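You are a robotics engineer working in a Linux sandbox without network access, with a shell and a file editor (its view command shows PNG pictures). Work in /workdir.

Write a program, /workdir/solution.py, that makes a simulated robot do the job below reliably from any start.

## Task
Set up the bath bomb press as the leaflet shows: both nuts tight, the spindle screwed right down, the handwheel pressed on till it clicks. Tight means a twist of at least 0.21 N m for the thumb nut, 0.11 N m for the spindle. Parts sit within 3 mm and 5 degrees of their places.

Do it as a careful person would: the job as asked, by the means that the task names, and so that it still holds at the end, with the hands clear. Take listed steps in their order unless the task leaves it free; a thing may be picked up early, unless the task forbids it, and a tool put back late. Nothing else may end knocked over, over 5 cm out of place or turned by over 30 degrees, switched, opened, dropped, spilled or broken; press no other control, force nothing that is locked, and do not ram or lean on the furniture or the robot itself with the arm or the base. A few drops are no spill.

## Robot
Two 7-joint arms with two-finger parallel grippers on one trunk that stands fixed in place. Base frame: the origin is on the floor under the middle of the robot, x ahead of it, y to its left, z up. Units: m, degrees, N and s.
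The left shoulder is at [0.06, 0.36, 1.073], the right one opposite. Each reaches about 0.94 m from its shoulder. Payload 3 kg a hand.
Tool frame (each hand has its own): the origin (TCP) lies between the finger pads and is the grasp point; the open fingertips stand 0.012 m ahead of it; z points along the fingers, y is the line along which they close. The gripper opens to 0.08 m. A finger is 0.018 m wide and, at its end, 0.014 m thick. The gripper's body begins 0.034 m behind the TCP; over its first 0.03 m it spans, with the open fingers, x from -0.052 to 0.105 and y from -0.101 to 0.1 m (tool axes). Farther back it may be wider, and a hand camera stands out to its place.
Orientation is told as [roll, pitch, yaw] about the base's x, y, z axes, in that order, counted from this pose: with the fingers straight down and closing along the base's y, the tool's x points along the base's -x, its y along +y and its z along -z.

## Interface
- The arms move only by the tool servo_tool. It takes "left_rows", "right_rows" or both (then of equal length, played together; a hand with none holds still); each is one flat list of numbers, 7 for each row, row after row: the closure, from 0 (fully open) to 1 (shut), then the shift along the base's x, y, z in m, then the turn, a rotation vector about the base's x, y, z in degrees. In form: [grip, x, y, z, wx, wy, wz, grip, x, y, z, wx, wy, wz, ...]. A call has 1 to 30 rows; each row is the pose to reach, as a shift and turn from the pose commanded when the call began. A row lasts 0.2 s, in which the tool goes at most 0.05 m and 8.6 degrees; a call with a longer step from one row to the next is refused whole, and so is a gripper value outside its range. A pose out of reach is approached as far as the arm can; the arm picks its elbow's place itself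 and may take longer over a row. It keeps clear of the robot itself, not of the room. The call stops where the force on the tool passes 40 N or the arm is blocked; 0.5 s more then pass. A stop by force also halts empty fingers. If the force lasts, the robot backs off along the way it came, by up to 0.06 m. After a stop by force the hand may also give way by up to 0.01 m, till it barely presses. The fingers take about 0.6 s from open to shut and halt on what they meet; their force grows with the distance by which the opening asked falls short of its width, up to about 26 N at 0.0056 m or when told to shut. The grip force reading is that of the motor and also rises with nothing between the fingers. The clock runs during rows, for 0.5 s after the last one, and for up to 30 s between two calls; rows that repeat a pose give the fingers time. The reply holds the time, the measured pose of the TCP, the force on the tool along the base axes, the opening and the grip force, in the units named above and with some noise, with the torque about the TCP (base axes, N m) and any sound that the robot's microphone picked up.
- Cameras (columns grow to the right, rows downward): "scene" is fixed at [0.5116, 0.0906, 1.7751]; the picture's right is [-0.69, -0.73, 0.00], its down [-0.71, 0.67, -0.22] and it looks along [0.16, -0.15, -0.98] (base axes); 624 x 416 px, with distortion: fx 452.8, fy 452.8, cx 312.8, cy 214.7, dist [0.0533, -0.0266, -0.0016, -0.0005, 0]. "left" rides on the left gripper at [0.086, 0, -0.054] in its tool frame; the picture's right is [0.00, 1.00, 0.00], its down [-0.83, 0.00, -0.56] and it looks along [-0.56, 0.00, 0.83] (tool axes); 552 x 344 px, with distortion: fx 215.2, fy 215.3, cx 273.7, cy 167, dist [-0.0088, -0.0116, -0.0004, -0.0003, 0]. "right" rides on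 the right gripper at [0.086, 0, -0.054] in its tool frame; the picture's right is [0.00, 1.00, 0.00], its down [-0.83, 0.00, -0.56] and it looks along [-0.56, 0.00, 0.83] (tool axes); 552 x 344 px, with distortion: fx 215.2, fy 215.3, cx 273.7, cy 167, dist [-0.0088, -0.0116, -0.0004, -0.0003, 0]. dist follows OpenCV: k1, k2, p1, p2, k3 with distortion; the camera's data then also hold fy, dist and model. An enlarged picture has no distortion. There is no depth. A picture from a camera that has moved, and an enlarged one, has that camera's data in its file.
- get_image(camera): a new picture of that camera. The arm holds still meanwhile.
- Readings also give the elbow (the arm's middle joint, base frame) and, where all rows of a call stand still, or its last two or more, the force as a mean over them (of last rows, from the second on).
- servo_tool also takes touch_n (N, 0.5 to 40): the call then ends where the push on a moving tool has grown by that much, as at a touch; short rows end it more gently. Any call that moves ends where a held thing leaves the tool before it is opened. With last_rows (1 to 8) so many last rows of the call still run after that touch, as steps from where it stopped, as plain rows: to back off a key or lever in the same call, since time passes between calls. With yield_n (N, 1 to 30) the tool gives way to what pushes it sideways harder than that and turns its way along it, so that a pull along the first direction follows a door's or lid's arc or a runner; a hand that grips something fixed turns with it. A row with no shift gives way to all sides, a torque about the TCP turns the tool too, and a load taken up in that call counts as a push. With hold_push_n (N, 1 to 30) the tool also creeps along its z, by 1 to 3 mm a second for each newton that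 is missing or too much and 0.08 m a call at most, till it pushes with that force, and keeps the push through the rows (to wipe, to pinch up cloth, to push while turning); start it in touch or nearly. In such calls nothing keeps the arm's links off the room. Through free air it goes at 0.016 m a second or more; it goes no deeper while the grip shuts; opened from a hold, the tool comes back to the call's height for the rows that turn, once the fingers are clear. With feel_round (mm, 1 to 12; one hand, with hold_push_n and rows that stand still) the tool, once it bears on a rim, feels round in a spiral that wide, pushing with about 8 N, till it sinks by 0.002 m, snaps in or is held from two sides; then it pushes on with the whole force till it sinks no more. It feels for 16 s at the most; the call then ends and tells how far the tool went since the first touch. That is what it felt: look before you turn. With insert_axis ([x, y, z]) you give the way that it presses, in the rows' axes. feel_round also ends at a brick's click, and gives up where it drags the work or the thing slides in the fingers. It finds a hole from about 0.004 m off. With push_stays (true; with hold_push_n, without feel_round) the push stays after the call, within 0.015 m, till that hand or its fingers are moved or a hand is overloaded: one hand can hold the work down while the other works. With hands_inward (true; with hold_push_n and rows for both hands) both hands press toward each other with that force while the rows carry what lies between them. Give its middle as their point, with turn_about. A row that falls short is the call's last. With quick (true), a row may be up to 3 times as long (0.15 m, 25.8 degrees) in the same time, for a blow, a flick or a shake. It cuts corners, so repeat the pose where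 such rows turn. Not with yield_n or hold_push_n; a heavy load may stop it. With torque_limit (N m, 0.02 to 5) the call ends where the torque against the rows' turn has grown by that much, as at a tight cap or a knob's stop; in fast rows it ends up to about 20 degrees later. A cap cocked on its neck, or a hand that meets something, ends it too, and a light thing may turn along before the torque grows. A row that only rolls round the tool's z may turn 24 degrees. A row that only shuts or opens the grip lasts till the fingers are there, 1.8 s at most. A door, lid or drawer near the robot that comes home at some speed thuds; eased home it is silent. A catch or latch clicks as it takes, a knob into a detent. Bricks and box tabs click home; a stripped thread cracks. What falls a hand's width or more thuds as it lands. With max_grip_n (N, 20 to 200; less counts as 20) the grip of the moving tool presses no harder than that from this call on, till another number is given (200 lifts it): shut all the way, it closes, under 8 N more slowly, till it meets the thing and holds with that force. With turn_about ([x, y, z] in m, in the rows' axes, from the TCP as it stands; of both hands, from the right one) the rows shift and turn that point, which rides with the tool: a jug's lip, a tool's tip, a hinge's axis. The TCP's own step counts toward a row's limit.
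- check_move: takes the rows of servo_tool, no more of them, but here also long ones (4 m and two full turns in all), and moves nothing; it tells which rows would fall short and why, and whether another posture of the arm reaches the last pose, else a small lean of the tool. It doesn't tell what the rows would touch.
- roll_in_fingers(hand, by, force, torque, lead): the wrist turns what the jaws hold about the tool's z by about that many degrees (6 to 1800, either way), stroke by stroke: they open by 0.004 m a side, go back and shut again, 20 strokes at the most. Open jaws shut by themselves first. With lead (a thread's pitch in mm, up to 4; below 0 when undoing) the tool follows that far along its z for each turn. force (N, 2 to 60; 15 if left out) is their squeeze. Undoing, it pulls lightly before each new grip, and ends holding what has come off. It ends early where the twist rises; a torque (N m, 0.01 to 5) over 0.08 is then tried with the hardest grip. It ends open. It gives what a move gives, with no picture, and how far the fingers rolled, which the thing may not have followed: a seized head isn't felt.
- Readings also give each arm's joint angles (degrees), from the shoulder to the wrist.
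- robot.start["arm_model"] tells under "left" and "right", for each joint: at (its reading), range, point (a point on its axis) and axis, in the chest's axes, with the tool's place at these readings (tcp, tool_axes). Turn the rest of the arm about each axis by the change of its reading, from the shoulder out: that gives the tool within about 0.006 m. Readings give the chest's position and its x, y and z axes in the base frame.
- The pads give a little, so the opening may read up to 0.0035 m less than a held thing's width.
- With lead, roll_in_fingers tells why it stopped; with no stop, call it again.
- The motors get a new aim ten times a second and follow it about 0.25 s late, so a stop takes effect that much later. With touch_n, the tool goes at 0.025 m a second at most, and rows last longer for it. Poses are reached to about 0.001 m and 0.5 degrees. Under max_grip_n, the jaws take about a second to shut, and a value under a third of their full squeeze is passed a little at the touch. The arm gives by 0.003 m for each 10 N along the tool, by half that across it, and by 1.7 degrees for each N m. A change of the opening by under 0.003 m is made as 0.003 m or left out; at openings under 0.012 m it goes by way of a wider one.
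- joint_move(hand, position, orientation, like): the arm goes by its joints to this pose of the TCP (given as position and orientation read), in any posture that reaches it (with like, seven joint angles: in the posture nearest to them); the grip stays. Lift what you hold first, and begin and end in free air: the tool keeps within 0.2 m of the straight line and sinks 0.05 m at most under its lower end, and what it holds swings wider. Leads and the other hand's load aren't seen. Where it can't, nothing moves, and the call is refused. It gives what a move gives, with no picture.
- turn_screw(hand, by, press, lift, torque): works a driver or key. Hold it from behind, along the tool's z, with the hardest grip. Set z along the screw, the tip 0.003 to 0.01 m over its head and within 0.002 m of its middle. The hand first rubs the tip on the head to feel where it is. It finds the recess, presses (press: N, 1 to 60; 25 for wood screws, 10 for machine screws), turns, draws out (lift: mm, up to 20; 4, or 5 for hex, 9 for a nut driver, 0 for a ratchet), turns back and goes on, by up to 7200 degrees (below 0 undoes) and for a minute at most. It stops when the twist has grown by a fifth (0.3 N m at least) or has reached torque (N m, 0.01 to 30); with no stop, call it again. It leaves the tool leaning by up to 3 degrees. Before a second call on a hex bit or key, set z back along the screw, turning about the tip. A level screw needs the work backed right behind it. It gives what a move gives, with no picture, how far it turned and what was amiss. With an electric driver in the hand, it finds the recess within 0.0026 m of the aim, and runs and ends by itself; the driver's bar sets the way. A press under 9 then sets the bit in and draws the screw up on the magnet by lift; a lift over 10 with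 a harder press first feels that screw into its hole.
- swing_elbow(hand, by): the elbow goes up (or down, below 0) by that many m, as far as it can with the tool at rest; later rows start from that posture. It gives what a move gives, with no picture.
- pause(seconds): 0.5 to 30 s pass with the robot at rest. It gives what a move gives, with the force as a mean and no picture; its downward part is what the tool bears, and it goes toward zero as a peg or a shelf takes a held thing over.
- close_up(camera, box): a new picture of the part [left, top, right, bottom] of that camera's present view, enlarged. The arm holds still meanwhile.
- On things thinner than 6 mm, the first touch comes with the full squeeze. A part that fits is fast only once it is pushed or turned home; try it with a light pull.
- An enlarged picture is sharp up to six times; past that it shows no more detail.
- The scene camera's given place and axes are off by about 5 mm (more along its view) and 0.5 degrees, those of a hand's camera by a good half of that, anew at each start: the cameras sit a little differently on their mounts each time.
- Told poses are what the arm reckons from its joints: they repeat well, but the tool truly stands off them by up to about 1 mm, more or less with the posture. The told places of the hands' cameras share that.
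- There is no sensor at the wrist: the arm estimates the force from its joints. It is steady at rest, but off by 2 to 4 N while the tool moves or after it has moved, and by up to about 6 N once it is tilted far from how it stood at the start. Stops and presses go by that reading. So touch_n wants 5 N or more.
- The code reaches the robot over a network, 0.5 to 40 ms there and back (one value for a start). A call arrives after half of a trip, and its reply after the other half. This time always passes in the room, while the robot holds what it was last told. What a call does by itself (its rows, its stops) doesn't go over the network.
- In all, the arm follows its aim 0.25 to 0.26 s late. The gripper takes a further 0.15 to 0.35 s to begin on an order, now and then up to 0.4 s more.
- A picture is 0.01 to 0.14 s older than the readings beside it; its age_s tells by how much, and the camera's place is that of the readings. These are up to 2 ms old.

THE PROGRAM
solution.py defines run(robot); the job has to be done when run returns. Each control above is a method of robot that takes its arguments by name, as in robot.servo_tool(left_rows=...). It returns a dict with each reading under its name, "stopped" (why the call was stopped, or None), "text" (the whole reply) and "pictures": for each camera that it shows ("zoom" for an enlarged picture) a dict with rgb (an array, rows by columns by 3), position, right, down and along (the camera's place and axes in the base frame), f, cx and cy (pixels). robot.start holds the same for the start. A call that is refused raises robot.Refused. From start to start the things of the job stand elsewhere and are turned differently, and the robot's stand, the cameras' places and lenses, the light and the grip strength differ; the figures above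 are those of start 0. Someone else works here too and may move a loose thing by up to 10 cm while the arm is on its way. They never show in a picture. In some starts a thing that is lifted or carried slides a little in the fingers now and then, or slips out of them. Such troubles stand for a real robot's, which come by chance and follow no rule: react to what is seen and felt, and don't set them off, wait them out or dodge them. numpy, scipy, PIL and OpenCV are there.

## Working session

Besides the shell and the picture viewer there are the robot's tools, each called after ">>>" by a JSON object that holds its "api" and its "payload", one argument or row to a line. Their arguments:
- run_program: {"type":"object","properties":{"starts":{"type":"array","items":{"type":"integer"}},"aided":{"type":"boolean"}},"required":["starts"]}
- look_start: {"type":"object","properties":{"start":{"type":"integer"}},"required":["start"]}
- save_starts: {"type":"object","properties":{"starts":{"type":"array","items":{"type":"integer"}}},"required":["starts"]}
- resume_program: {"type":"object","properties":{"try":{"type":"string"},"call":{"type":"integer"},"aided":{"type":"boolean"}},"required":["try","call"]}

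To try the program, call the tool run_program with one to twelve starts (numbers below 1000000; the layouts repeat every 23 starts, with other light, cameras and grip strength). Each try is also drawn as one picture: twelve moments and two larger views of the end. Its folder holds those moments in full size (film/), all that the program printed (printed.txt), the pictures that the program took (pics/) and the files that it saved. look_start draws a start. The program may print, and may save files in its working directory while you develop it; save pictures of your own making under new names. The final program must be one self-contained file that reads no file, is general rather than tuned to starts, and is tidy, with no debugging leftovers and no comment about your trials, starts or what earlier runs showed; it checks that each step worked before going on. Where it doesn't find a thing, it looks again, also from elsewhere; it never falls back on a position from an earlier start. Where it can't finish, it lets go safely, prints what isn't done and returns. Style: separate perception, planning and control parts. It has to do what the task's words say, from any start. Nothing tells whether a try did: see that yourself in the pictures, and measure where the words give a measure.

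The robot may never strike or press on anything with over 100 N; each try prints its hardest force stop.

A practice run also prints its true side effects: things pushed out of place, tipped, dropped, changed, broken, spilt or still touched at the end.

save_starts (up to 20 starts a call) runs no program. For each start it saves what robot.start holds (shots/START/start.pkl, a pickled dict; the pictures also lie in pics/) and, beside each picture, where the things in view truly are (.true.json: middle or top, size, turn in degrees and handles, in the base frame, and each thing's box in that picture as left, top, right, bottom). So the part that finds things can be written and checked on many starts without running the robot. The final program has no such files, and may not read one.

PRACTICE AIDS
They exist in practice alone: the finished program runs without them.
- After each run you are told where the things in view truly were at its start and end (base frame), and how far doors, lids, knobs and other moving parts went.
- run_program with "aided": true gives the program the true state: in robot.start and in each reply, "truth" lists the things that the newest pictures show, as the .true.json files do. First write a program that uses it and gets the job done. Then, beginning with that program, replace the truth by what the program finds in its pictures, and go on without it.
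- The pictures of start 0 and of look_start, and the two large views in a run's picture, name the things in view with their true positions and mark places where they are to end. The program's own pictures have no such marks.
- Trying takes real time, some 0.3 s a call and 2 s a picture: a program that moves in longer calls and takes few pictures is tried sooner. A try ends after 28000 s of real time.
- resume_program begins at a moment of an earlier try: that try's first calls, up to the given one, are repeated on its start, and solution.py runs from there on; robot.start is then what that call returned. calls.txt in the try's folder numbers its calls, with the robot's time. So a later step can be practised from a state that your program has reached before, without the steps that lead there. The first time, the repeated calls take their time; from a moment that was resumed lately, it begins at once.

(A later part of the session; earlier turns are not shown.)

```bash
cd /workdir; ls; ls src dev; wc -l src/*; cat src/p1_geometry.py
```

```text
dev
last
mont.py
pics
runs
shots
solution.py
src
start0
dev:
__pycache__
e1.py
e10.py
e11.py
e12.py
e13.py
e14.py
e2.py
e3.py
e4.py
e5.py
e6.py
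e7.py
e8.py
e9.py
lib0.py
meas.py
meas2.py
off.py
stand.pkl
t1.py
t2.py

src:
p1_geometry.py
p2_models.py
p3_perception.py
  187 src/p1_geometry.py
  163 src/p2_models.py
  388 src/p3_perception.py
  738 total
"""Assembles the bath bomb press.

The parts are found by fitting their edges to pictures from the hand cameras. Grasps
and paths are planned against a model of the hands, the arms and everything found.
Each step is checked by touch and by sight before the next one begins.
"""
import copy
from collections import namedtuple

import cv2
import numpy as np
from scipy.spatial.transform import Rotation

# ======================================================================================
# Geometry: metres and degrees; a pose is a 4 x 4 matrix, or a stack of them
# ======================================================================================

MM = 0.001
X, Y, Z = np.eye(3)


def length(vector):
    return np.linalg.norm(vector, axis=-1)


def unit(vector):
    return vector / (length(vector)[..., None] + 1e-12)


def dot(a, b):
    return (a * b).sum(-1)


def heading(vector):
    return np.degrees(np.arctan2(vector[..., 1], vector[..., 0]))


def toward(angle):
    """The level unit vector with this heading."""
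    angle = np.radians(angle)
    return np.stack([np.cos(angle), np.sin(angle), np.zeros_like(angle)], -1)


def angle_between(a, b):
    return np.degrees(np.arctan2(length(np.cross(a, b)), dot(a, b)))


def swing(a, b):
    """The shortest rotation vector that takes direction a to direction b."""
    return unit(np.cross(a, b)) * angle_between(a, b)[..., None]


def shift(vector):
    vector = np.asarray(vector, float)
    pose = np.tile(np.eye(4), vector.shape[:-1] + (1, 1))
    pose[..., :3, 3] = vector
    return pose


def turn(vector):
    vector = np.asarray(vector, float)
    matrices = Rotation.from_rotvec(vector.reshape(-1, 3), degrees=True).as_matrix()
    pose = shift(np.zeros_like(vector))
    pose[..., :3, :3] = matrices.reshape(vector.shape + (3,))
    return pose


def about(axis, angle):
    return turn(np.multiply.outer(angle, axis))


def turn_in_place(pose, vector, point=None):
    point = origin(pose) if point is None else point
    return shift(point) @ turn(vector) @ shift(-point) @ pose


def turn_between(start, end):
    """The rotation vector, in base axes, from one pose's attitude to another's."""
    return Rotation.from_matrix(end[..., :3, :3] @ start[:3, :3].T).as_rotvec(degrees=True)


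def origin(pose):
    return pose[..., :3, 3]


def axis_of(pose, index=2):
    return pose[..., :3, index]


def to_world(pose, points):
    if pose.ndim == 2:
        return points @ pose[:3, :3].T + pose[:3, 3]
    return points @ np.swapaxes(pose[..., :3, :3], -1, -2) + pose[..., None, :3, 3]


def to_local(pose, points):
    return (points - pose[:3, 3]) @ pose[:3, :3]


def relative(base, pose):
    return np.linalg.inv(base) @ pose


def spaced(start, end, step):
    """The middles of equal pieces, at most a step long, between two values."""
    count = max(1, int(np.ceil(abs(end - start) / step)))
    return start + (end - start) * (np.arange(count) + 0.5) / count


def grid(*values):
    return np.stack(np.meshgrid(*values, indexing='ij'), -1).reshape(-1, len(values))


class Round:
    """A cylinder or tube along z, given in millimetres."""

    def __init__(self, radius, low, high, bore=0, x=0):
        self.radius, self.low, self.high, self.bore = np.array([radius, low, high, bore]) * MM
        self.foot = x * MM * X

    def distance(self, points):
        out = length((points - self.foot)[..., :2])
        side = np.maximum(out - self.radius, self.bore - out if self.bore else -1)
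        end = np.maximum(self.low - points[..., 2], points[..., 2] - self.high)
        inside = np.minimum(np.maximum(side, end), 0)
        return np.hypot(np.maximum(side, 0), np.maximum(end, 0)) + inside

    def hides(self, points, eye, slack):
        start, ray = points - self.foot, eye - points + 1e-9

        def within(radius):
            a, b = dot(ray[:, :2], ray[:, :2]), dot(start[:, :2], ray[:, :2])
            root = np.sqrt(np.maximum(b * b - a * (dot(start[:, :2], start[:, :2]) - radius ** 2), 0))
            return (-b - root) / a, (-b + root) / a

        ends = (np.array([[self.low + slack], [self.high - slack]]) - start[:, 2]) / ray[:, 2]
        enter, leave = within(self.radius - slack)
        enter = np.maximum(np.maximum(enter, ends.min(0)), 0)
        leave = np.minimum(np.minimum(leave, ends.max(0)), 1)
        if not self.bore:
            return enter < leave
        into_bore, out_of_bore = within(self.bore + slack)
        return (enter < leave) & ((enter < into_bore) | (leave > out_of_bore))

    def skin(self, step):
        """Points on the outer surface, and their normals."""
        rings = [(self.radius, z, 0) for z in (self.low, *spaced(self.low, self.high, step), self.high)]
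        for radius in spaced(self.bore, self.radius, step):
            rings += [(radius, self.low, -1), (radius, self.high, 1)]
        points, normals = [], []
        for radius, z, face in rings:
            out = toward(spaced(0, 360, min(60, np.degrees(step / radius))))
            points.append(self.foot + radius * out + z * Z)
            normals.append(np.tile(face * Z, (len(out), 1)) if face else out)
        return np.vstack(points), np.vstack(normals)


class Block:
    """The solid between two level rectangles (x0, x1, y0, y1), given in millimetres."""

    def __init__(self, low, high, bottom, top=None):
        corners = MM * np.array([[(x0, y0, z), (x1, y0, z), (x1, y1, z), (x0, y1, z)]
                                 for z, (x0, x1, y0, y1) in ((low, bottom), (high, top or bottom))])
        sides = [[corners[0, k - 1], corners[0, k], corners[1, k], corners[1, k - 1]] for k in range(4)]
        self.faces = np.array(sides + [corners[0, ::-1], corners[1]])
        self.normals = unit(np.cross(self.faces[:, 2] - self.faces[:, 0], self.faces[:, 3] - self.faces[:, 1]))
        self.levels = dot(self.normals, self.faces[:, 0])

    def distance(self, points):
        return (points @ self.normals.T - self.levels).max(-1)

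    def hides(self, points, eye, slack):
        rate = (eye - points) @ self.normals.T + 1e-12
        crossing = (self.levels - slack - points @ self.normals.T) / rate
        enter = np.where(rate < 0, crossing, 0).max(1)
        return np.maximum(enter, 0) < np.minimum(np.where(rate > 0, crossing, 1).min(1), 1)

    def skin(self, step):
        points, normals = [], []
        for (a, b, c, d), normal in zip(self.faces, self.normals):
            counts = 1 + np.ceil(np.array([length(b - a), length(d - a)]) / step).astype(int)
            u, v = grid(*(np.linspace(0, 1, count) for count in counts)).T[..., None]
            points.append((a + u * (b - a)) * (1 - v) + (d + u * (c - d)) * v)
            normals.append(np.tile(normal, (len(u), 1)))
        return np.vstack(points), np.vstack(normals)
```

```bash
cd /workdir; cat src/p2_models.py
```

```text
# ======================================================================================
# Models: solids and edges of the parts, in millimetres from the middle of their base
# ======================================================================================

TABLE = 0.74
WORK_AREA = (0.50, 1.02, -0.75, 0.75)


def circle(radius, z, face=1, wall=1, x=0, lobes=(0, 0), step=2.5):
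    """An edge as points, tangents and the normals of the two faces that meet there."""
    angle = spaced(0, 360, min(30, np.degrees(step / radius)))
    out, along = toward(angle), toward(angle + 90)
    count, depth = lobes
    phase = np.radians(count * angle)[:, None]
    tangents = unit(radius * along - depth * count * np.sin(phase) * out)
    points = x * X + (radius + depth * np.cos(phase)) * out + z * Z
    return np.stack([points * MM, tangents, np.tile(face * Z, (len(out), 1)), wall * np.cross(tangents, Z)], 1)


def line(start, end, first, second, step):
    start, end = np.array(start, float), np.array(end, float)
    along = unit(end - start)
    return np.array([[(start + s * along) * MM, along, first, second] for s in spaced(0, length(end - start), step)])


def rectangle(half_x, half_y, z, face=1, x=0, step=5):
    corners = np.array([(-1, -1, 1), (1, -1, 1), (1, 1, 1), (-1, 1, 1)]) * (half_x, half_y, z) + x * X
    return np.vstack([line(corners[k - 1], corners[k], face * Z, np.cross(unit(corners[k] - corners[k - 1]), Z), step)
                      for k in range(4)])


def flank(radius, low, high, x=0, step=2.5):
    """The outline of a cylinder's side, as rows of a point on the axis and the radius."""
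    return MM * np.array([(x, 0, z, radius) for z in spaced(low, high, step)])


class Shape:
    """What a kind of thing looks like and how much room it takes.

    tilts: the leans at which it may be found; None for things that always lie flat.
    period: the turn about z after which it looks the same; 0 for round things.
    dull: only its outline shows, not its creases.
    grain: ridges that help to spot it, though their exact places aren't known.
    """

    def __init__(self, name, solids, edges=(), flanks=(), colour=None, tilts=None, period=0, dull=False, grain=()):
        self.name, self.solids, self.colour = name, solids, colour
        self.tilts, self.period, self.dull = tilts, period, dull
        self.edges = np.vstack([np.zeros((0, 4, 3)), *edges])
        self.flanks = np.vstack([np.zeros((0, 4)), *flanks])
        every = max(1, (len(self.edges) + 2 * len(self.flanks)) // 80)
        self.rough = np.vstack([self.edges[::every], *grain]), self.flanks[::every]
        corners = np.vstack([solid.skin(0.05)[0] for solid in solids])
        self.centre = (corners.min(0) + corners.max(0)) / 2
        self.radius = length(corners - self.centre).max()
        self.skin = np.vstack([solid.skin(max(6 * MM, self.radius / 10))[0] for solid in solids])
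        self.body = solids[0].skin(self.radius / 3)

    def distance(self, points):
        return np.min([solid.distance(points) for solid in self.solids], 0)

    def outline(self, eyes, rough=False):
        """For each eye: the edge points, their tangents, and which of them face it."""
        edges, flanks = self.rough if rough else (self.edges, self.flanks)
        points, tangents, first, second = np.moveaxis(edges, 1, 0)
        facing = [eyes @ normals.T > dot(normals, points) for normals in (first, second)]
        facing = facing[0] ^ facing[1] if self.dull else facing[0] | facing[1]
        middles, radii = flanks[:, :3], flanks[:, 3:]
        level = (eyes[:, None] - middles) * (1, 1, 0)
        cosine = np.minimum(radii / (length(level)[..., None] + 1e-9), 1)
        near = middles + radii * cosine * unit(level)
        aside = radii * np.sqrt(1 - cosine ** 2) * np.cross(Z, unit(level))
        points = np.concatenate([np.broadcast_to(points, (len(eyes), *points.shape)), near + aside, near - aside], 1)
        tangents = np.vstack([tangents, np.tile(Z, (2 * len(middles), 1))])
        return points, tangents, np.hstack([facing, np.ones((len(eyes), 2 * len(middles)), bool)])


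class Thing:
    """A shape at a pose."""

    def __init__(self, shape, pose):
        self.shape, self.pose = shape, pose

    @property
    def centre(self):
        return to_world(self.pose, self.shape.centre)

    def distance(self, points):
        return self.shape.distance(to_local(self.pose, points))

    def hides(self, points, eye):
        points, eye = to_local(self.pose, points), to_local(self.pose, eye)
        ray = unit(eye - points)
        close = length(np.cross(self.shape.centre - points, ray)) < self.shape.radius
        hidden = np.zeros(len(points), bool)
        if close.any():
            hidden[close] = np.any([solid.hides(points[close], eye, 0.5 * MM) for solid in self.shape.solids], 0)
        return hidden


POSTS = (-72, 72)
STAND = Shape(
    'stand',
    [Block(0, 12.3, (-100, 100, -55, 55)), Round(31.5, 12.3, 19.4, bore=26),
     *(Round(7, 12.3, 135, x=x) for x in POSTS), *(Round(4, 135, 164.5, x=x) for x in POSTS)],
    [rectangle(100, 55, 12.3), circle(31.5, 19.3), circle(26, 19.3, wall=-1),
     *(circle(radius, z, x=x, step=2) for x in POSTS for radius, z in ((7, 135), (3, 165)))],
    [*(flank(7, 45, 135, x, step=4) for x in POSTS), *(flank(4, 136, 163, x, step=2) for x in POSTS)],
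    colour='teal', period=180)
CUP = Shape(
    'cup', [Round(25.5, 0, 31, bore=23)],
    [circle(25.5, 0, face=-1), circle(25.3, 31.3), circle(23, 32, wall=-1)], [flank(25.5, 1, 30)],
    colour='pink', tilts=(0, 20, 90, 180))
SLEEVE = Shape(
    'sleeve', [Round(29.5, 0, 57, bore=26)],
    [circle(29.5, 0, face=-1), circle(29.4, 57.5), circle(26, 56.7, wall=-1)], [flank(29.5, 1, 56, step=4)],
    tilts=(0, 18, 90))
PLUNGER = Shape(
    'plunger', [Round(25.5, 0, 31.5), Round(11, 31.5, 72.5)],
    [circle(25.5, 0, face=-1), circle(25.5, 31.5), circle(10.4, 73, step=2)], [flank(25.5, 1, 30), flank(11, 33, 71)],
    colour='purple', tilts=(0, 18, 90))
CROSSBAR = Shape(
    'crossbar', [Block(0, 12, (-87, 87, -15, 15)), Round(11.8, 12, 16.4, bore=6.2)],
    [rectangle(87, 15, 12), rectangle(87, 15, 0, face=-1), circle(11.8, 16.2, step=2), circle(6.2, 16.8, wall=-1, step=2),
     *(circle(4.5, 12, wall=-1, x=x, step=2) for x in POSTS)],
    colour='teal', tilts=(0,), period=180)
NUT = Shape(
    'thumb nut', [Round(14.6, 5.5, 15, bore=4.2), Round(8.5, 0, 5.5, bore=4.2)],
    [circle(14.6, 15), circle(14.6, 5.5, face=-1), circle(4.3, 15, wall=-1, step=1.5), circle(8.5, 0, face=-1)],
    [flank(14.6, 6, 14.5)], colour='brass', tilts=(0, 25, 55, 180))
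SPINDLE = Shape(
    'spindle', [Round(13.8, 36, 52), Round(5.7, 0.5, 36), Round(5, 52, 63.5)],
    [circle(13.8, 36, face=-1), circle(13.8, 52), circle(4.4, 64), circle(4.4, 0, face=-1)],
    [flank(5.5, 1, 35, step=2), flank(13.8, 36, 52, step=2), flank(5, 52, 63, step=2)], tilts=(90, 75, 0),
    grain=[*(line(13.8 * out + 39 * Z, 13.8 * out + 49 * Z, out, out, 5) for out in toward(np.arange(0, 360, 30))),
           *(circle(5, z, face=0)[::2] for z in range(4, 34, 4))])
WHEEL = Shape(
    'handwheel', [Round(25.5, 14.5, 25.3), Round(11.5, 0, 14.5)],
    [circle(25.5, 25.3, lobes=(8, 1.3)), circle(25.5, 14.5, face=-1, lobes=(8, 1.3)), circle(11.5, 0, face=-1)],
    [flank(26, 15, 25), flank(11.5, 0, 14)], colour='black', tilts=(0, 20, 180), period=45, dull=True)
BOARD = Shape(
    'board', [Block(0, 10, (-115, 115, -120, 120))], [rectangle(115, 120, 9.5, step=8)], colour='wood', period=180)
RAILS = Shape('rails', [Block(10, 20, (x - 4, x + 4, -26, 26)) for x in (-45, 45)])
RAIL_HEIGHT = 0.010
HOLDER = Shape('holder', [Round(13.5, 10, 50)], [circle(13.5, 50), circle(6.5, 50, wall=-1)], colour='wood')
HOLDER_ON_BOARD = shift([-0.055, 0.080, 0])
PLATES = (BOARD.solids[0], STAND.solids[0])
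LEAFLET = Shape(
    'leaflet', [Block(0, 265, (-210, 210, -96, 96), (-210, 210, -2, 2))],
    [line((-210, -96, 2), (210, -96, 2), Z, -Y, 10),
     *(line((x, -96, 2), (x, -30, 184), Z, -Y, 10) for x in (-210, 210))], period=360)

FINGER = Shape('finger', [Block(-8, 12.5, (-9, 9, 0, 15), (-9, 9, 0, 14)),
                          Block(-34, -8, (-10.5, 10.5, 11, 27), (-9, 9, 0, 15))])
PALM = Shape('palm', [Block(-100, -34, (-32, 32, -101, 101), (-20, 20, -101, 101)),
                      Block(-78, -34, (66, 106, -20, 20)), Block(-112, -78, (20, 70, -15, 15), (55, 100, -15, 15)),
                      Block(-82, -38, (-52, -25, -16, 16)), Round(46, -160, -100), Block(-150, -115, (-25, 25, 40, 85))])


def fingers(tool, opening):
    return [Thing(FINGER, tool @ about(Z, side) @ shift(opening / 2 * Y)) for side in (0, 180)]
```

```bash
cd /workdir; cat src/p3_perception.py
```

```text
# ======================================================================================
# Perception
# ======================================================================================

# Bounds on log(red / green), log(blue / green) and log(green), against the table's grey.
COLOURS = {
    'teal': ((-2, -0.09), (-0.25, 0.25), (-2, 2)),
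    'pink': ((0.29, 2), (-0.10, 0.25), (-2, 2)),
    'purple': ((0.05, 0.5), (0.15, 2), (-2, 2)),
    'brass': ((-0.2, 1), (-4, -0.56), (-2, 2)),
    'wood': ((0, 0.45), (-0.55, -0.14), (-1, 2)),
    'black': ((-0.25, 0.2), (-0.16, 0.2), (-4, -0.36)),
}

# How far a pose may be from its guess: shifts (m) and turns (degrees) along three axes.
FLAT = np.array([0.05, 0.05, 0.2 * MM, 0.03, 0.03, 30])
LOOSE = np.array([0.02, 0.02, 0.01, 20, 20, 20])
MOUNT = np.array([2.5 * MM, 2.5 * MM, 4 * MM, 0.3, 0.3, 0.3])
RADIANS = np.array([1, 1, 1] + [np.pi / 180] * 3)

Match = namedtuple('Match', 'edges colour count')
Sighting = namedtuple('Sighting', 'points gradients offsets strengths scales')


def moved(pose, twist, point):
    return shift(twist[:3]) @ turn_in_place(pose, twist[3:], point)


def sample(image, pixels):
    """The image's values at these pixels; zero outside it."""
    height, width = image.shape[:2]
    column, row = np.moveaxis(np.rint(np.clip(pixels, -1, 9999)).astype(int), -1, 0)
    inside = (column >= 0) & (row >= 0) & (column < width) & (row < height)
    values = image.reshape(height * width, -1)[np.where(inside, row * width + column, 0)]
    return values * inside[..., None], inside


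class Camera:
    """What is learnt about a hand camera: the error of its mount, and its colour cast."""

    def __init__(self):
        self.mount = np.zeros(6)
        self.grey = np.zeros(3)

    def balance(self, views):
        spots = grid(np.arange(0.6, 0.95, 0.01), np.arange(-0.6, 0.6, 0.01), [TABLE])
        seen = [sample(view.logs[:240], view.project(spots)[0]) for view in views]
        logs = np.vstack([values[inside] for values, inside in seen])
        warmth = logs[:, 0] - logs[:, 2]
        low, high = np.percentile(warmth, [15, 50])
        self.grey = np.median(logs[(warmth >= low) & (warmth <= high)], 0)


class View:
    """An undistorted picture from a hand camera."""

    def __init__(self, picture, camera, tool, opening):
        self.camera, self.tool = camera, tool
        self.fingers = fingers(tool, opening)
        left, _, right = np.linalg.svd(np.transpose([picture[key] for key in ('right', 'down', 'along')]))
        self.told = shift(picture['position'])
        self.told[:3, :3] = left @ right
        self.focal, self.middle = picture['f'], np.array([picture['cx'], picture['cy']])
        self.rgb = picture['rgb']
        self.image = cv2.GaussianBlur(np.sqrt(self.rgb.astype(np.float32) / 255), (0, 0), 0.8)
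        self.heeded = np.ones(self.rgb.shape[:2], np.uint8)
        self.maps = {}

    @property
    def logs(self):
        return np.log(255 * self.image ** 2 + 8)

    @property
    def pose(self):
        return self.told @ shift(self.camera.mount[:3]) @ turn(self.camera.mount[3:])

    def project(self, points):
        local = to_local(self.pose, points)
        depth = np.maximum(local[..., 2:], 1e-3)
        return self.focal * local[..., :2] / depth + self.middle, depth[..., 0]

    def scale(self, point):
        """Pixels to a metre at this point."""
        return self.focal / max(0.05, self.project(point)[1])

    def shows(self, point):
        return bool(sample(self.image, self.project(point)[0])[1])

    def without(self, things):
        """A copy whose maps leave out what these things account for."""
        view = copy.copy(self)
        view.heeded, view.maps = self.heeded.copy(), {}
        for thing in (*things, *self.fingers):
            for solid in thing.shape.solids:
                pixels, depth = self.project(to_world(thing.pose, solid.skin(min(0.03, thing.shape.radius / 5))[0]))
                if (depth > 0.02).sum() < 3:
                    continue
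                hull = cv2.convexHull(np.rint(pixels[depth > 0.02]).astype(np.int32))
                cv2.polylines(view.heeded, [hull], True, 0, 5)
                if solid not in PLATES:
                    cv2.fillConvexPoly(view.heeded, hull, 0)
        return view

    def edge_map(self, blur):
        """Edges as vectors of twice their normal's angle, spread over some pixels."""
        level = max(0, round(2 * np.log2(blur)))
        if 'edges' not in self.maps:
            dx, dy = (cv2.Sobel(self.image, cv2.CV_32F, *order) / 4 for order in ((1, 0), (0, 1)))
            doubled = np.dstack([dot(dx, dx) - dot(dy, dy), 2 * dot(dx, dy)])
            power = length(doubled)
            angle = np.arctan2(doubled[..., 1], doubled[..., 0]) / 2
            rows, columns = np.indices(power.shape, np.float32)
            beside = [cv2.remap(power, columns + s * np.cos(angle), rows + s * np.sin(angle), cv2.INTER_LINEAR)
                      for s in (-1, 1)]
            ridge = (power >= np.maximum(*beside)) * self.heeded
            self.maps['edges'] = doubled * (ridge / (power + 0.05 ** 2))[..., None]
        if level not in self.maps:
            sigma = 2 ** (level / 2)
            field = cv2.GaussianBlur(self.maps['edges'], (0, 0), sigma) * np.float32(2.5 * sigma)
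            self.maps[level] = field / np.maximum(length(field), 1)[..., None]
        return self.maps[level]

    def colour_map(self, colour):
        """How much each pixel has this colour. Steel has none, and shows by its edges."""
        if colour is None:
            return length(self.edge_map(1))
        if colour not in self.maps:
            red, green, blue = np.moveaxis(self.logs - self.camera.grey, -1, 0)
            margins = [np.minimum(value - low, high - value)
                       for value, (low, high) in zip((red - green, blue - green, green), COLOURS[colour])]
            self.maps[colour] = np.clip(0.5 + np.min(margins, 0) / 0.08, 0, 1).astype(np.float32) * self.heeded
        return self.maps[colour]

    def nearest_edges(self, pixels, normals, reach):
        """How far along each normal the likeliest edge lies, and how strong it is."""
        half = int(np.clip(3 * reach.max(), 4, 60))
        steps = np.arange(-half - 2, half + 3)
        along = normals[:, ::-1] * (1, -1)
        profile = 0
        for aside in (-2, 0, 2):
            spots = ((pixels + aside * along)[:, None] + normals[:, None] * steps[:, None]).astype(np.float32)
            profile = profile + cv2.remap(self.image, spots, None, cv2.INTER_LINEAR, borderMode=cv2.BORDER_REPLICATE) / 3
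        slope = length(profile[:, 2:] - profile[:, :-2])
        before, here, after = slope[:, :-2], slope[:, 1:-1], slope[:, 2:]
        steps = steps[2:-2]
        score = ((here >= before) & (here >= after)) * here ** 2 / (here ** 2 + 0.04 ** 2)
        score = score * np.exp(-0.5 * (steps / reach[:, None]) ** 2)
        best = np.arange(len(pixels)), score.argmax(1)
        between = 0.5 * (before - after)[best] / np.minimum((before - 2 * here + after)[best], -1e-6)
        return steps[best[1]] + np.clip(between, -0.5, 0.5), score[best]

    def unhidden(self, points, things):
        eye = origin(self.pose)
        seen = sample(self.image[4:-4, 4:-4, :1], self.project(points)[0] - 4)[1]
        for thing in (*things, *self.fingers):
            if seen.any():
                seen[seen] = ~thing.hides(points[seen], eye)
        return seen

    def sight(self, thing, others, reach):
        """Pairs the thing's visible edge points with edges in the picture."""
        pose = self.pose
        points, tangents, facing = thing.shape.outline(to_local(thing.pose, origin(pose))[None])
        points, tangents = to_world(thing.pose, points[facing]), tangents[facing[0]] @ thing.pose[:3, :3].T
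        seen = self.unhidden(points, [thing, *others])
        if not seen.any():
            return None
        points, tangents = points[seen], tangents[seen]
        pixels, depth = self.project(points)
        across = np.cross(points - origin(pose), tangents) @ pose[:3, :3]
        across /= length(across[:, :2])[:, None] + 1e-12
        scales = self.focal / depth
        offsets, strengths = self.nearest_edges(pixels, across[:, :2], np.maximum(reach * scales, 1.2))
        return Sighting(points, scales[:, None] * across @ pose[:3, :3].T, offsets, strengths, scales)


def refine(things, views, others, spread, reaches=(4, 2.5, 1.5, 1, 0.7), axes=np.eye(4), cameras=()):
    """Moves the things till their edges lie on those in the views.

    spread holds each near its guess, along the given axes. reaches (mm) is how far to
    look for edges in each round. The mounts of the listed cameras are corrected as well.
    """
    guesses = [(thing.pose, thing.centre) for thing in things]
    state = np.concatenate([np.zeros(6 * len(things)), *(camera.mount for camera in cameras)])
    prior = np.diag(np.concatenate([np.tile(spread, len(things)), np.tile(MOUNT, len(cameras))]) ** -2.0)
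    basis = axes[:3, :3]
    for reach in reaches:
        slopes, offsets, weights, noises = [], [], [], []
        for view in views:
            for k, thing in enumerate(things):
                seen = view.sight(thing, [other for other in (*things, *others) if other is not thing], reach * MM)
                if seen is None:
                    continue
                slope = np.zeros((len(seen.points), len(state) // 6, 2, 3))
                slope[:, k] = np.stack([seen.gradients, np.cross(seen.points - thing.centre, seen.gradients)], 1) @ basis
                if view.camera in cameras:
                    lever = np.cross(seen.points - origin(view.pose), seen.gradients)
                    slot = len(things) + cameras.index(view.camera)
                    slope[:, slot] = -np.stack([seen.gradients, lever], 1) @ view.pose[:3, :3]
                slopes.append(slope.reshape(len(slope), -1) * np.tile(RADIANS, len(state) // 6))
                offsets.append(seen.offsets)
                weights.append(seen.strengths)
                noises.append(np.hypot(0.6, 0.2 * reach * MM * seen.scales))
        if not slopes:
            return
        slope, offset, weight, noise = map(np.concatenate, (slopes, offsets, weights, noises))
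        step, trust = np.zeros(len(state)), np.ones(len(offset))
        for _ in range(5):
            weighted = slope.T * (0.15 * weight * trust / noise ** 2)
            step = np.linalg.solve(weighted @ slope + prior, weighted @ offset - prior @ state)
            trust = 1 / (1 + ((offset - slope @ step) / noise) ** 2)
        state = state + step
        twists = state.reshape(-1, 6)
        for thing, (pose, centre), twist in zip(things, guesses, twists):
            thing.pose = moved(pose, (twist.reshape(2, 3) @ basis.T).ravel(), centre)
        for camera, twist in zip(cameras, twists[len(things):]):
            camera.mount = twist


def match(thing, views, others, reach=0.8):
    """The share of the thing's visible edges, and of its colour, that the views bear out."""
    others = [other for other in others if other is not thing]
    strengths, colours = [np.zeros(0)], [np.zeros(0)]
    for view in views:
        seen = view.sight(thing, others, reach * MM)
        if seen is None:
            continue
        strengths.append(seen.strengths)
        if thing.shape.colour:
            points, normals = thing.shape.body
            points = to_world(thing.pose, points - MM * normals)
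            facing = dot(unit(origin(view.pose) - points), normals @ thing.pose[:3, :3].T) > 0.3
            points = points[facing & view.unhidden(points, others)]
            colours.append(sample(view.colour_map(thing.shape.colour), view.project(points)[0])[0][:, 0])
    strengths, colours = np.concatenate(strengths), np.concatenate(colours)
    return Match(strengths.sum() / (len(strengths) + 3), colours.mean() if len(colours) else 1.0, len(strengths))


def agreement(shape, poses, views, blur):
    """A quick score for many poses of a shape, which ignores what hides what."""
    body, normals = (values[::max(1, len(values) // 30)] for values in shape.body)
    scores = []
    for batch in np.array_split(poses, len(poses) // 2000 + 1):
        edges = colour = edge_count = colour_count = 0
        for view in views:
            to_camera = relative(view.pose, batch)
            eyes = -np.einsum('nji,nj->ni', to_camera[:, :3, :3], origin(to_camera))
            points, tangents, facing = shape.outline(eyes, rough=True)
            to_camera = to_camera.astype(np.float32)
            points = to_world(to_camera, points.astype(np.float32))
            tangents = tangents.astype(np.float32) @ np.swapaxes(to_camera[:, :3, :3], 1, 2)
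            flat = points[..., :2] / np.maximum(points[..., 2:], 1e-3)
            du, dv = np.moveaxis(tangents[..., :2] - flat * tangents[..., 2:], -1, 0)
            field = view.edge_map(blur * view.scale(np.median(origin(poses), 0)))
            field = sample(field, view.focal * flat + view.middle)[0]
            response = (field[..., 0] * (dv * dv - du * du) - 2 * field[..., 1] * du * dv) / (du * du + dv * dv + 1e-9)
            edges, edge_count = edges + dot(response, facing), edge_count + facing.sum(1)
            if shape.colour:
                facing = eyes @ normals.T > dot(normals, body)
                points = to_world(to_camera, body - 2 * MM * normals)
                pixels = view.focal * points[..., :2] / np.maximum(points[..., 2:], 1e-3) + view.middle
                colour = colour + dot(sample(view.colour_map(shape.colour), pixels)[0][..., 0], facing)
                colour_count = colour_count + facing.sum(1)
        scores.append(edges / (edge_count + 5) + 0.5 * colour / (colour_count + 1))
    return np.concatenate(scores)


def attitudes(shape, step):
    """The ways a shape may rest, as poses with its centre over the origin of a level surface."""
    fine = np.degrees(2 * step / shape.radius)
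    rests = []
    for tilt in shape.tilts or (0,):
        ways = spaced(0, 360, fine / max(1e-3, np.sin(np.radians(tilt))))
        spins = spaced(0, shape.period, fine)
        rests += [about(Z, way) @ about(Y, tilt) @ about(Z, spin) for way in ways for spin in spins]
    rests = np.array(rests)
    lowest = to_world(rests, shape.skin)[..., 2].min(1)
    rests = shift(-(rests[:, :3, :3] @ shape.centre) * (1, 1, 0) - lowest[:, None] * Z) @ rests
    return np.concatenate([rests, shift(RAIL_HEIGHT * Z) @ rests]) if shape is CROSSBAR else rests


def floor_under(points, things):
    """The height of the table, board or stand under these points."""
    floor = np.full(points.shape[:-1], TABLE)
    for thing in things:
        plate = thing.shape.solids[0]
        if plate in PLATES:
            over = plate.distance(to_local(thing.pose, points) * (1, 1, 0) + 5 * MM * Z) < 0
            floor[over] = TABLE + plate.levels[-1]
    return floor


def likely_spots(shape, views, area, known, step):
    """Free places on the table or boards where the views show something of the shape's kind."""
    spots = grid(np.arange(area[0], area[1], step), np.arange(area[2], area[3], step), [TABLE])
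    if shape.tilts is None:
        if shape.colour is None:
            return spots
        middles = spots + 0.01 * Z
    else:
        spots[:, 2] = floor_under(spots, known)
        middles = spots + (0.014 if shape is SPINDLE else 1.4 * shape.centre[2]) * Z
    total = count = 0
    for view in views:
        cue = cv2.GaussianBlur(view.colour_map(shape.colour), (0, 0), min(shape.radius / 4, 0.01) * view.scale(middles.mean(0)))
        values, inside = sample(cue, view.project(middles)[0])
        total, count = total + values[:, 0], count + inside
    cue = total / np.maximum(count, min(2, len(views)))
    for thing in known:
        if shape.tilts is None:
            cue[thing.distance(spots + 5 * MM * Z) < 0.04] = 0
        else:
            cue[thing.distance(spots + 0.012 * Z) < (0.003 if thing.shape not in (BOARD, STAND) else -1)] = 0
    best = np.argsort(-cue)[:1500]
    return spots[best[cue[best] > 0.25 * cue.max()]] if cue.max() > 0.1 else spots[:0]


def distinct(shape, poses, scores, count):
    """The best poses that differ from each other."""
    centres, chosen = to_world(poses, shape.centre[None])[:, 0], []
    scores = scores.copy()
    while len(chosen) < count and scores.max() > -9:
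        best = scores.argmax()
        chosen.append(poses[best])
        alike = angle_between(axis_of(poses), axis_of(poses[best])) < 35
        if shape.period >= 180:
            alike &= np.abs(axis_of(poses, 0) @ axis_of(poses[best], 0)) > 0.9
        scores[alike & (length(centres - centres[best]) < 0.3 * shape.radius)] = -9
    return np.array(chosen)


def climb(shape, poses, views, step):
    """Improves each pose by trying small changes of it, ever finer."""
    random = np.random.default_rng(0)
    free = np.ones(6) if shape.tilts else np.array([1, 1, 0, 0, 0, 1])
    for size in step * np.array([1, 0.8, 0.6, 0.45, 0.3]):
        twists = random.normal(size=(len(poses), 50, 6)) * free * 0.7 * np.repeat([size, np.degrees(size / shape.radius)], 3)
        twists[:, 0] = 0
        centres = to_world(poses, shape.centre[None])
        trials = shift(twists[..., :3] + centres) @ turn(twists[..., 3:]) @ shift(-centres) @ poses[:, None]
        scores = agreement(shape, trials.reshape(-1, 4, 4), views, 0.7 * size).reshape(len(poses), -1)
        poses = trials[np.arange(len(poses)), scores.argmax(1)]
    return poses, scores.max(1)


def merit(found):
    """Favours the pose that explains the most edges."""
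    return (found.edges * min(1, 0.5 + found.colour) - 0.4) * np.sqrt(found.count)


def convincing(found):
    return found.edges > 0.5 and found.colour > 0.3 and found.count >= 20


def best_fit(shape, seeds, views, known, step):
    """The best fitting thing that grows out of these poses, with its match."""
    seeds = distinct(shape, seeds, agreement(shape, seeds, views, 0.8 * step), 14)
    results = []
    for pose in distinct(shape, *climb(shape, seeds, views, step), 5):
        thing = Thing(shape, pose)
        refine([thing], views, known, LOOSE if shape.tilts else FLAT, np.array([0.5, 0.35, 0.25, 0.2]) * step / MM)
        results.append((thing, match(thing, views, known, step / MM / 6)))
    return max(results, key=lambda result: merit(result[1]))


def find(shape, views, known, area=WORK_AREA):
    """Searches an area of the table for a thing of this shape; None if there is none."""
    step = float(np.clip(shape.radius / 12, 5 * MM, 15 * MM))
    views = [view.without(known) for view in views]
    spots = likely_spots(shape, views, area, known, step)
    if not len(spots):
        return None
    rests = attitudes(shape, step)
    if shape is LEAFLET:
        rests = rests[axis_of(rests, 1)[:, 0] > 0.8]
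    thing, found = best_fit(shape, (shift(spots)[:, None] @ rests).reshape(-1, 4, 4), views, known, step)
    return thing if convincing(found) else None


def find_fixtures(boards, views):
    """The holder and the rails that one of the boards carries."""
    frames = np.array([board.pose @ about(Z, quarter) for board in boards for quarter in (0, 90, 180, 270)])
    frame = frames[agreement(HOLDER, frames @ HOLDER_ON_BOARD, views, 3 * MM).argmax()]
    holder = Thing(HOLDER, frame @ HOLDER_ON_BOARD)
    refine([holder], views, [], FLAT)
    return [holder, Thing(RAILS, frame)] if convincing(match(holder, views, [])) else []
```

```bash
cd /workdir/dev; cat off.py t1.py t2.py lib0.py
```

```text
import sys,pickle,time,os
os.environ['OMP_NUM_THREADS']='1';os.environ['OPENBLAS_NUM_THREADS']='1'
import glob
for f in sorted(glob.glob('/workdir/src/p[1-4]_*.py')): exec(compile(open(f).read(),f,'exec'))
cv2.setNumThreads(1)
from PIL import Image
np.set_printoptions(precision=4,suppress=True,linewidth=200)
def load(path):
    D=pickle.load(open(path,'rb'));T=None
    if isinstance(D,tuple): D,T=D
    cams={'left':Camera(),'right':Camera()};V=[]
    for d in D:
        tool=shift(d['p']);tool[:3,:3]=d['R'];v=View(d['pic'],cams[d['hand']],tool,d.get('open',0.08));v.tag=d['tag'];v.hand=d['hand'];V.append(v)
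    return V,cams,T
def draw(view,things,scale=1):
    im=cv2.resize(view.rgb,None,fx=scale,fy=scale,interpolation=cv2.INTER_CUBIC)
    for t in things:
        s=view.sight(t,[o for o in things if o is not t],0.8*MM)
        if s is None: continue
        for u,w in zip((view.project(s.points)[0]+.5)*scale-.5,s.strengths): cv2.circle(im,tuple((u*16).round().astype(int)),12,(0,255,0) if w>.5 else (255,0,0),-1,cv2.LINE_AA,4)
    return im
def sheet(ims,cols,out='/tmp/m.png'):
    ims=list(ims)
    while len(ims)%cols: ims.append(ims[0]*0)
    Image.fromarray(np.vstack([np.hstack(ims[k:k+cols]) for k in range(0,len(ims),cols)])).save(out)
NAMES={'stand':'stand','cup':'cup','sleeve':'sleeve','plunger':'plunger','crossbar':'crossbar','thumb nut':'nut','spindle':'spindle','handwheel':'handwheel','board':'board','leaflet':'leaflet'}
def err(thing,T):
    c=[t for t in T if t['name'].split()[-1]==NAMES[thing.shape.name]]
    t=min(c,key=lambda t:length(np.array(t['centre'])-thing.centre));d=(thing.centre-t['centre'])*1000
    if thing.shape in(BOARD,LEAFLET): return 'd%.0f y%.1f'%(length(d[:2]),(heading(axis_of(thing.pose,0))-t['yaw']+45)%90-45)
    return 'd%.1f t%.0f'%(length(d),angle_between(axis_of(thing.pose),Z)-t['tilt'])
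SHAPES={s.name:s for s in list(globals().values()) if isinstance(s,Shape)}
def restore(k):
    V,cams,T=load('/workdir/runs/010_start%d/data.pkl'%k);K,C=pickle.load(open('/tmp/k%d.pkl'%k,'rb'))
    for h in C: cams[h].mount,cams[h].grey=C[h]
    return V,cams,T,[Thing(SHAPES[n],p) for n,p in K]
from off import *
import off
_bf=off.best_fit;last=[None]
def bf(*a):
    r=_bf(*a);last[0]=r;return r
off.best_fit=bf
def F(shape,views,known,T,*a):
    t0=time.time();last[0]=None;r=find(shape,views,known,*a)
    if last[0] is None: print('  ',shape.name,'nothing',end=';');return None
    th,m=last[0];print(' %s%s %s e%.2f c%.2f %.1fs'%('' if r else 'NO ',shape.name[-5:],err(th,T),m.edges,m.colour,time.time()-t0),end=';',flush=True);return r
for k in map(int,sys.argv[1:]):
    V,cams,T=load('/workdir/runs/010_start%d/data.pkl'%k);print('\n',k,end='')
    wide=[v for v in V if v.tag=='wide']
    for h,c in cams.items(): c.balance([v for v in wide if v.hand==h])
    known=[]
    def add(t):
        if t: known.append(t)
        return t
    stand=add(F(STAND,wide,known,T));b=[add(F(BOARD,wide,known,T)) for _ in range(2)];add(F(LEAFLET,wide,known,T,(0.9,1.25,-.45,.45)))
    sv=[v for v in V if v.tag=='stand'];refine([stand],sv,known,FLAT,(6,4,3,2,1.5,1,.7,.7),cameras=list(cams.values()))
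    print('\n   stand',err(stand,T),'%.2f'%match(stand,sv,known).edges,[(c.mount*[1e3,1e3,1e3,1,1,1]).round(2).tolist() for c in cams.values()])
    bv=[v for v in V if v.tag=='board'];b=[x for x in b if x]
    refine(b,bv,known,FLAT);fx=find_fixtures(b,bv);known+=fx
    if fx: print('   holder',to_local(fx[1].pose,origin(fx[0].pose))[:2],end='')
    for sh in(CUP,PLUNGER,CROSSBAR,NUT,NUT,WHEEL,SLEEVE,SPINDLE):
        h='left' if sh in(CUP,PLUNGER,SLEEVE) else 'right'
        add(F(sh,[v for v in bv if v.hand==h],known,T))
    pickle.dump(([(t.shape.name,t.pose) for t in known],{h:(c.mount,c.grey) for h,c in cams.items()}),open('/tmp/k%d.pkl'%k,'wb'))
    sheet([draw(v,known) for v in [wide[1],wide[3],sv[1],*bv]],3,'/tmp/s%d.png'%k)
print()
from off import *
ims=[]
for k in (0,3,4,7):
    V,cams,T,known=restore(k);known=[t for t in known if t.shape is not SPINDLE];vs=[v for v in V if v.tag=='board' and v.hand=='right']
    c=np.array([t for t in T if t['name']=='spindle'][0]['centre'])
    spots=likely_spots(SPINDLE,vs,WORK_AREA,known,5*MM);print(k,'spot dist',length(spots-c)[np.argsort(length((spots-c)[:,:2]))[:1]],np.sort(length((spots-c)[:,:2]))[:3],spots[np.argmin(length((spots-c)[:,:2]))],c)
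    seeds=shift(c)@about(Z,np.arange(0,360,5.))@about(Y,90)@shift(-SPINDLE.centre)
    th,m=best_fit(SPINDLE,seeds,vs,known,3*MM);print(err(th,T),m,[agreement(SPINDLE,th.pose[None],vs,b*MM) for b in (4,3,2,1)])
    S=(shift(spots)[:,None]@attitudes(SPINDLE,5*MM)).reshape(-1,4,4);sc=agreement(SPINDLE,S,vs,4*MM);d=distinct(SPINDLE,S,sc,14)
    print(len(S),agreement(SPINDLE,d,vs,4*MM).round(2),(length(to_world(d,SPINDLE.centre[None])[:,0]-c)*1000).round())
    for v in vs:
        u=(v.project(c)[0]*3).astype(int);im=np.pad(draw(v,known+[th],3),((200,200),(200,200),(0,0)));ims.append(im[u[1]+50:u[1]+350,u[0]+50:u[0]+350])
sheet(ims,6)
import numpy as np, pickle, time, cv2
from scipy.spatial.transform import Rotation as Rot
DOWN=np.diag([-1.,1.,-1.])
UP=np.array([0,0,1.])
def unit(v):
    v=np.asarray(v,float); return v/np.linalg.norm(v)
def rot(v): return Rot.from_rotvec(np.asarray(v,float),degrees=True).as_matrix()
def ori(yaw=0,tilt=0,spin=0):
    """fingers lean outward along heading yaw by tilt; spin about the fingers"""
    return rot([0,0,yaw])@rot([0,-tilt,0])@rot([0,0,spin])@DOWN
class Arm:
    def __init__(s,robot,name):
        s.robot=robot;s.name=name;s.grip=0.;s.take(robot.start)
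    def take(s,r):
        s.r=r;n=s.name
        s.p=np.array(r[n+'_position']);s.R=Rot.from_euler('xyz',r[n+'_orientation'],degrees=True).as_matrix()@DOWN
        s.f=np.array(r[n+'_wrist_force']);s.t=np.array(r[n+'_ft_torque']);s.open=r[n+'_opening'];s.q=r[n+'_joint angles']
        return r
    def show(s,tag=''):
        r=s.r;n=s.name
        extra=[l for l in r['text'].split('\n') if not l.startswith(('left','right','chest','time'))]
        print(tag,n,'t',r['time'],'p',s.p,'o',r[n+'_orientation'],'f',s.f,'tq',s.t,'open',s.open,'gf',r[n+'_grip_force'],'q',s.q,'stop',r['stopped'],extra)
    def rows(s,rows,**kw):
        return s.take(s.robot.servo_tool(**{s.name+'_rows':[float(x) for r in rows for x in r]},**kw))
    def go(s,p=None,R=None,step=0.035,turn=7.,**kw):
        p=s.p if p is None else np.asarray(p,float); R=s.R if R is None else R
        while True:
            d=p-s.p;w=Rot.from_matrix(R@s.R.T).as_rotvec(degrees=True)
            n=int(max(1,np.ceil(max(np.linalg.norm(d)/step,np.linalg.norm(w)/turn))))
            m=min(n,30)
            r=s.rows([[s.grip,*(d*k/n),*(w*k/n)] for k in range(1,m+1)],**kw)
            if m==n or r['stopped']: return r
    def to(s,p=None,R=None,**kw):
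        p=s.p if p is None else np.asarray(p,float); R=s.R if R is None else R
        r=s.go(p,R,**kw)
        if not r['stopped'] and np.linalg.norm(p-s.p)>0.0003: r=s.go(p,R)
        return r
    def by(s,d,**kw): return s.go(s.p+np.array(d),**kw)
    def jaw(s,w,**kw):
        s.grip=float(np.clip(1-w/0.08,0,1))
        return s.rows([[s.grip,0,0,0,0,0,0]]*3,**kw)
    def pic(s):
        return s.robot.get_image(camera=s.name)['pictures'][s.name]
    def zoom(s,P,rad,cam=None,base=None):
        cam=cam or s.name
        b=base or s.robot.get_image(camera=cam)['pictures'][cam]
        d=np.asarray(P)-b['position'];z=d@b['along']
        u=b['cx']+b['f']*(d@b['right'])/z;v=b['cy']+b['f']*(d@b['down'])/z
        r=max(b['f']*rad/z,20)
        H,W=b['rgb'].shape[:2]
        box=[int(max(0,u-r)),int(max(0,v-r)),int(min(W,u+r)),int(min(H,v+r))]
        return s.robot.close_up(camera=cam,box=box)['pictures']['zoom']
def truth(robot,name,k=0):
    return [t for t in robot.start['truth'] if t['name']==name][k]
_log=open('log.txt','w')
def print(*a,_p=print):
    _p(*a,file=_log);_log.flush()
def tr(robot,name,cam='scene'):
    t=[x for x in robot.get_image(camera=cam)['truth'] if name in x['name']];print('      ',[(x['name'],x['centre'],x['yaw'],x['tilt']) for x in t])
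```

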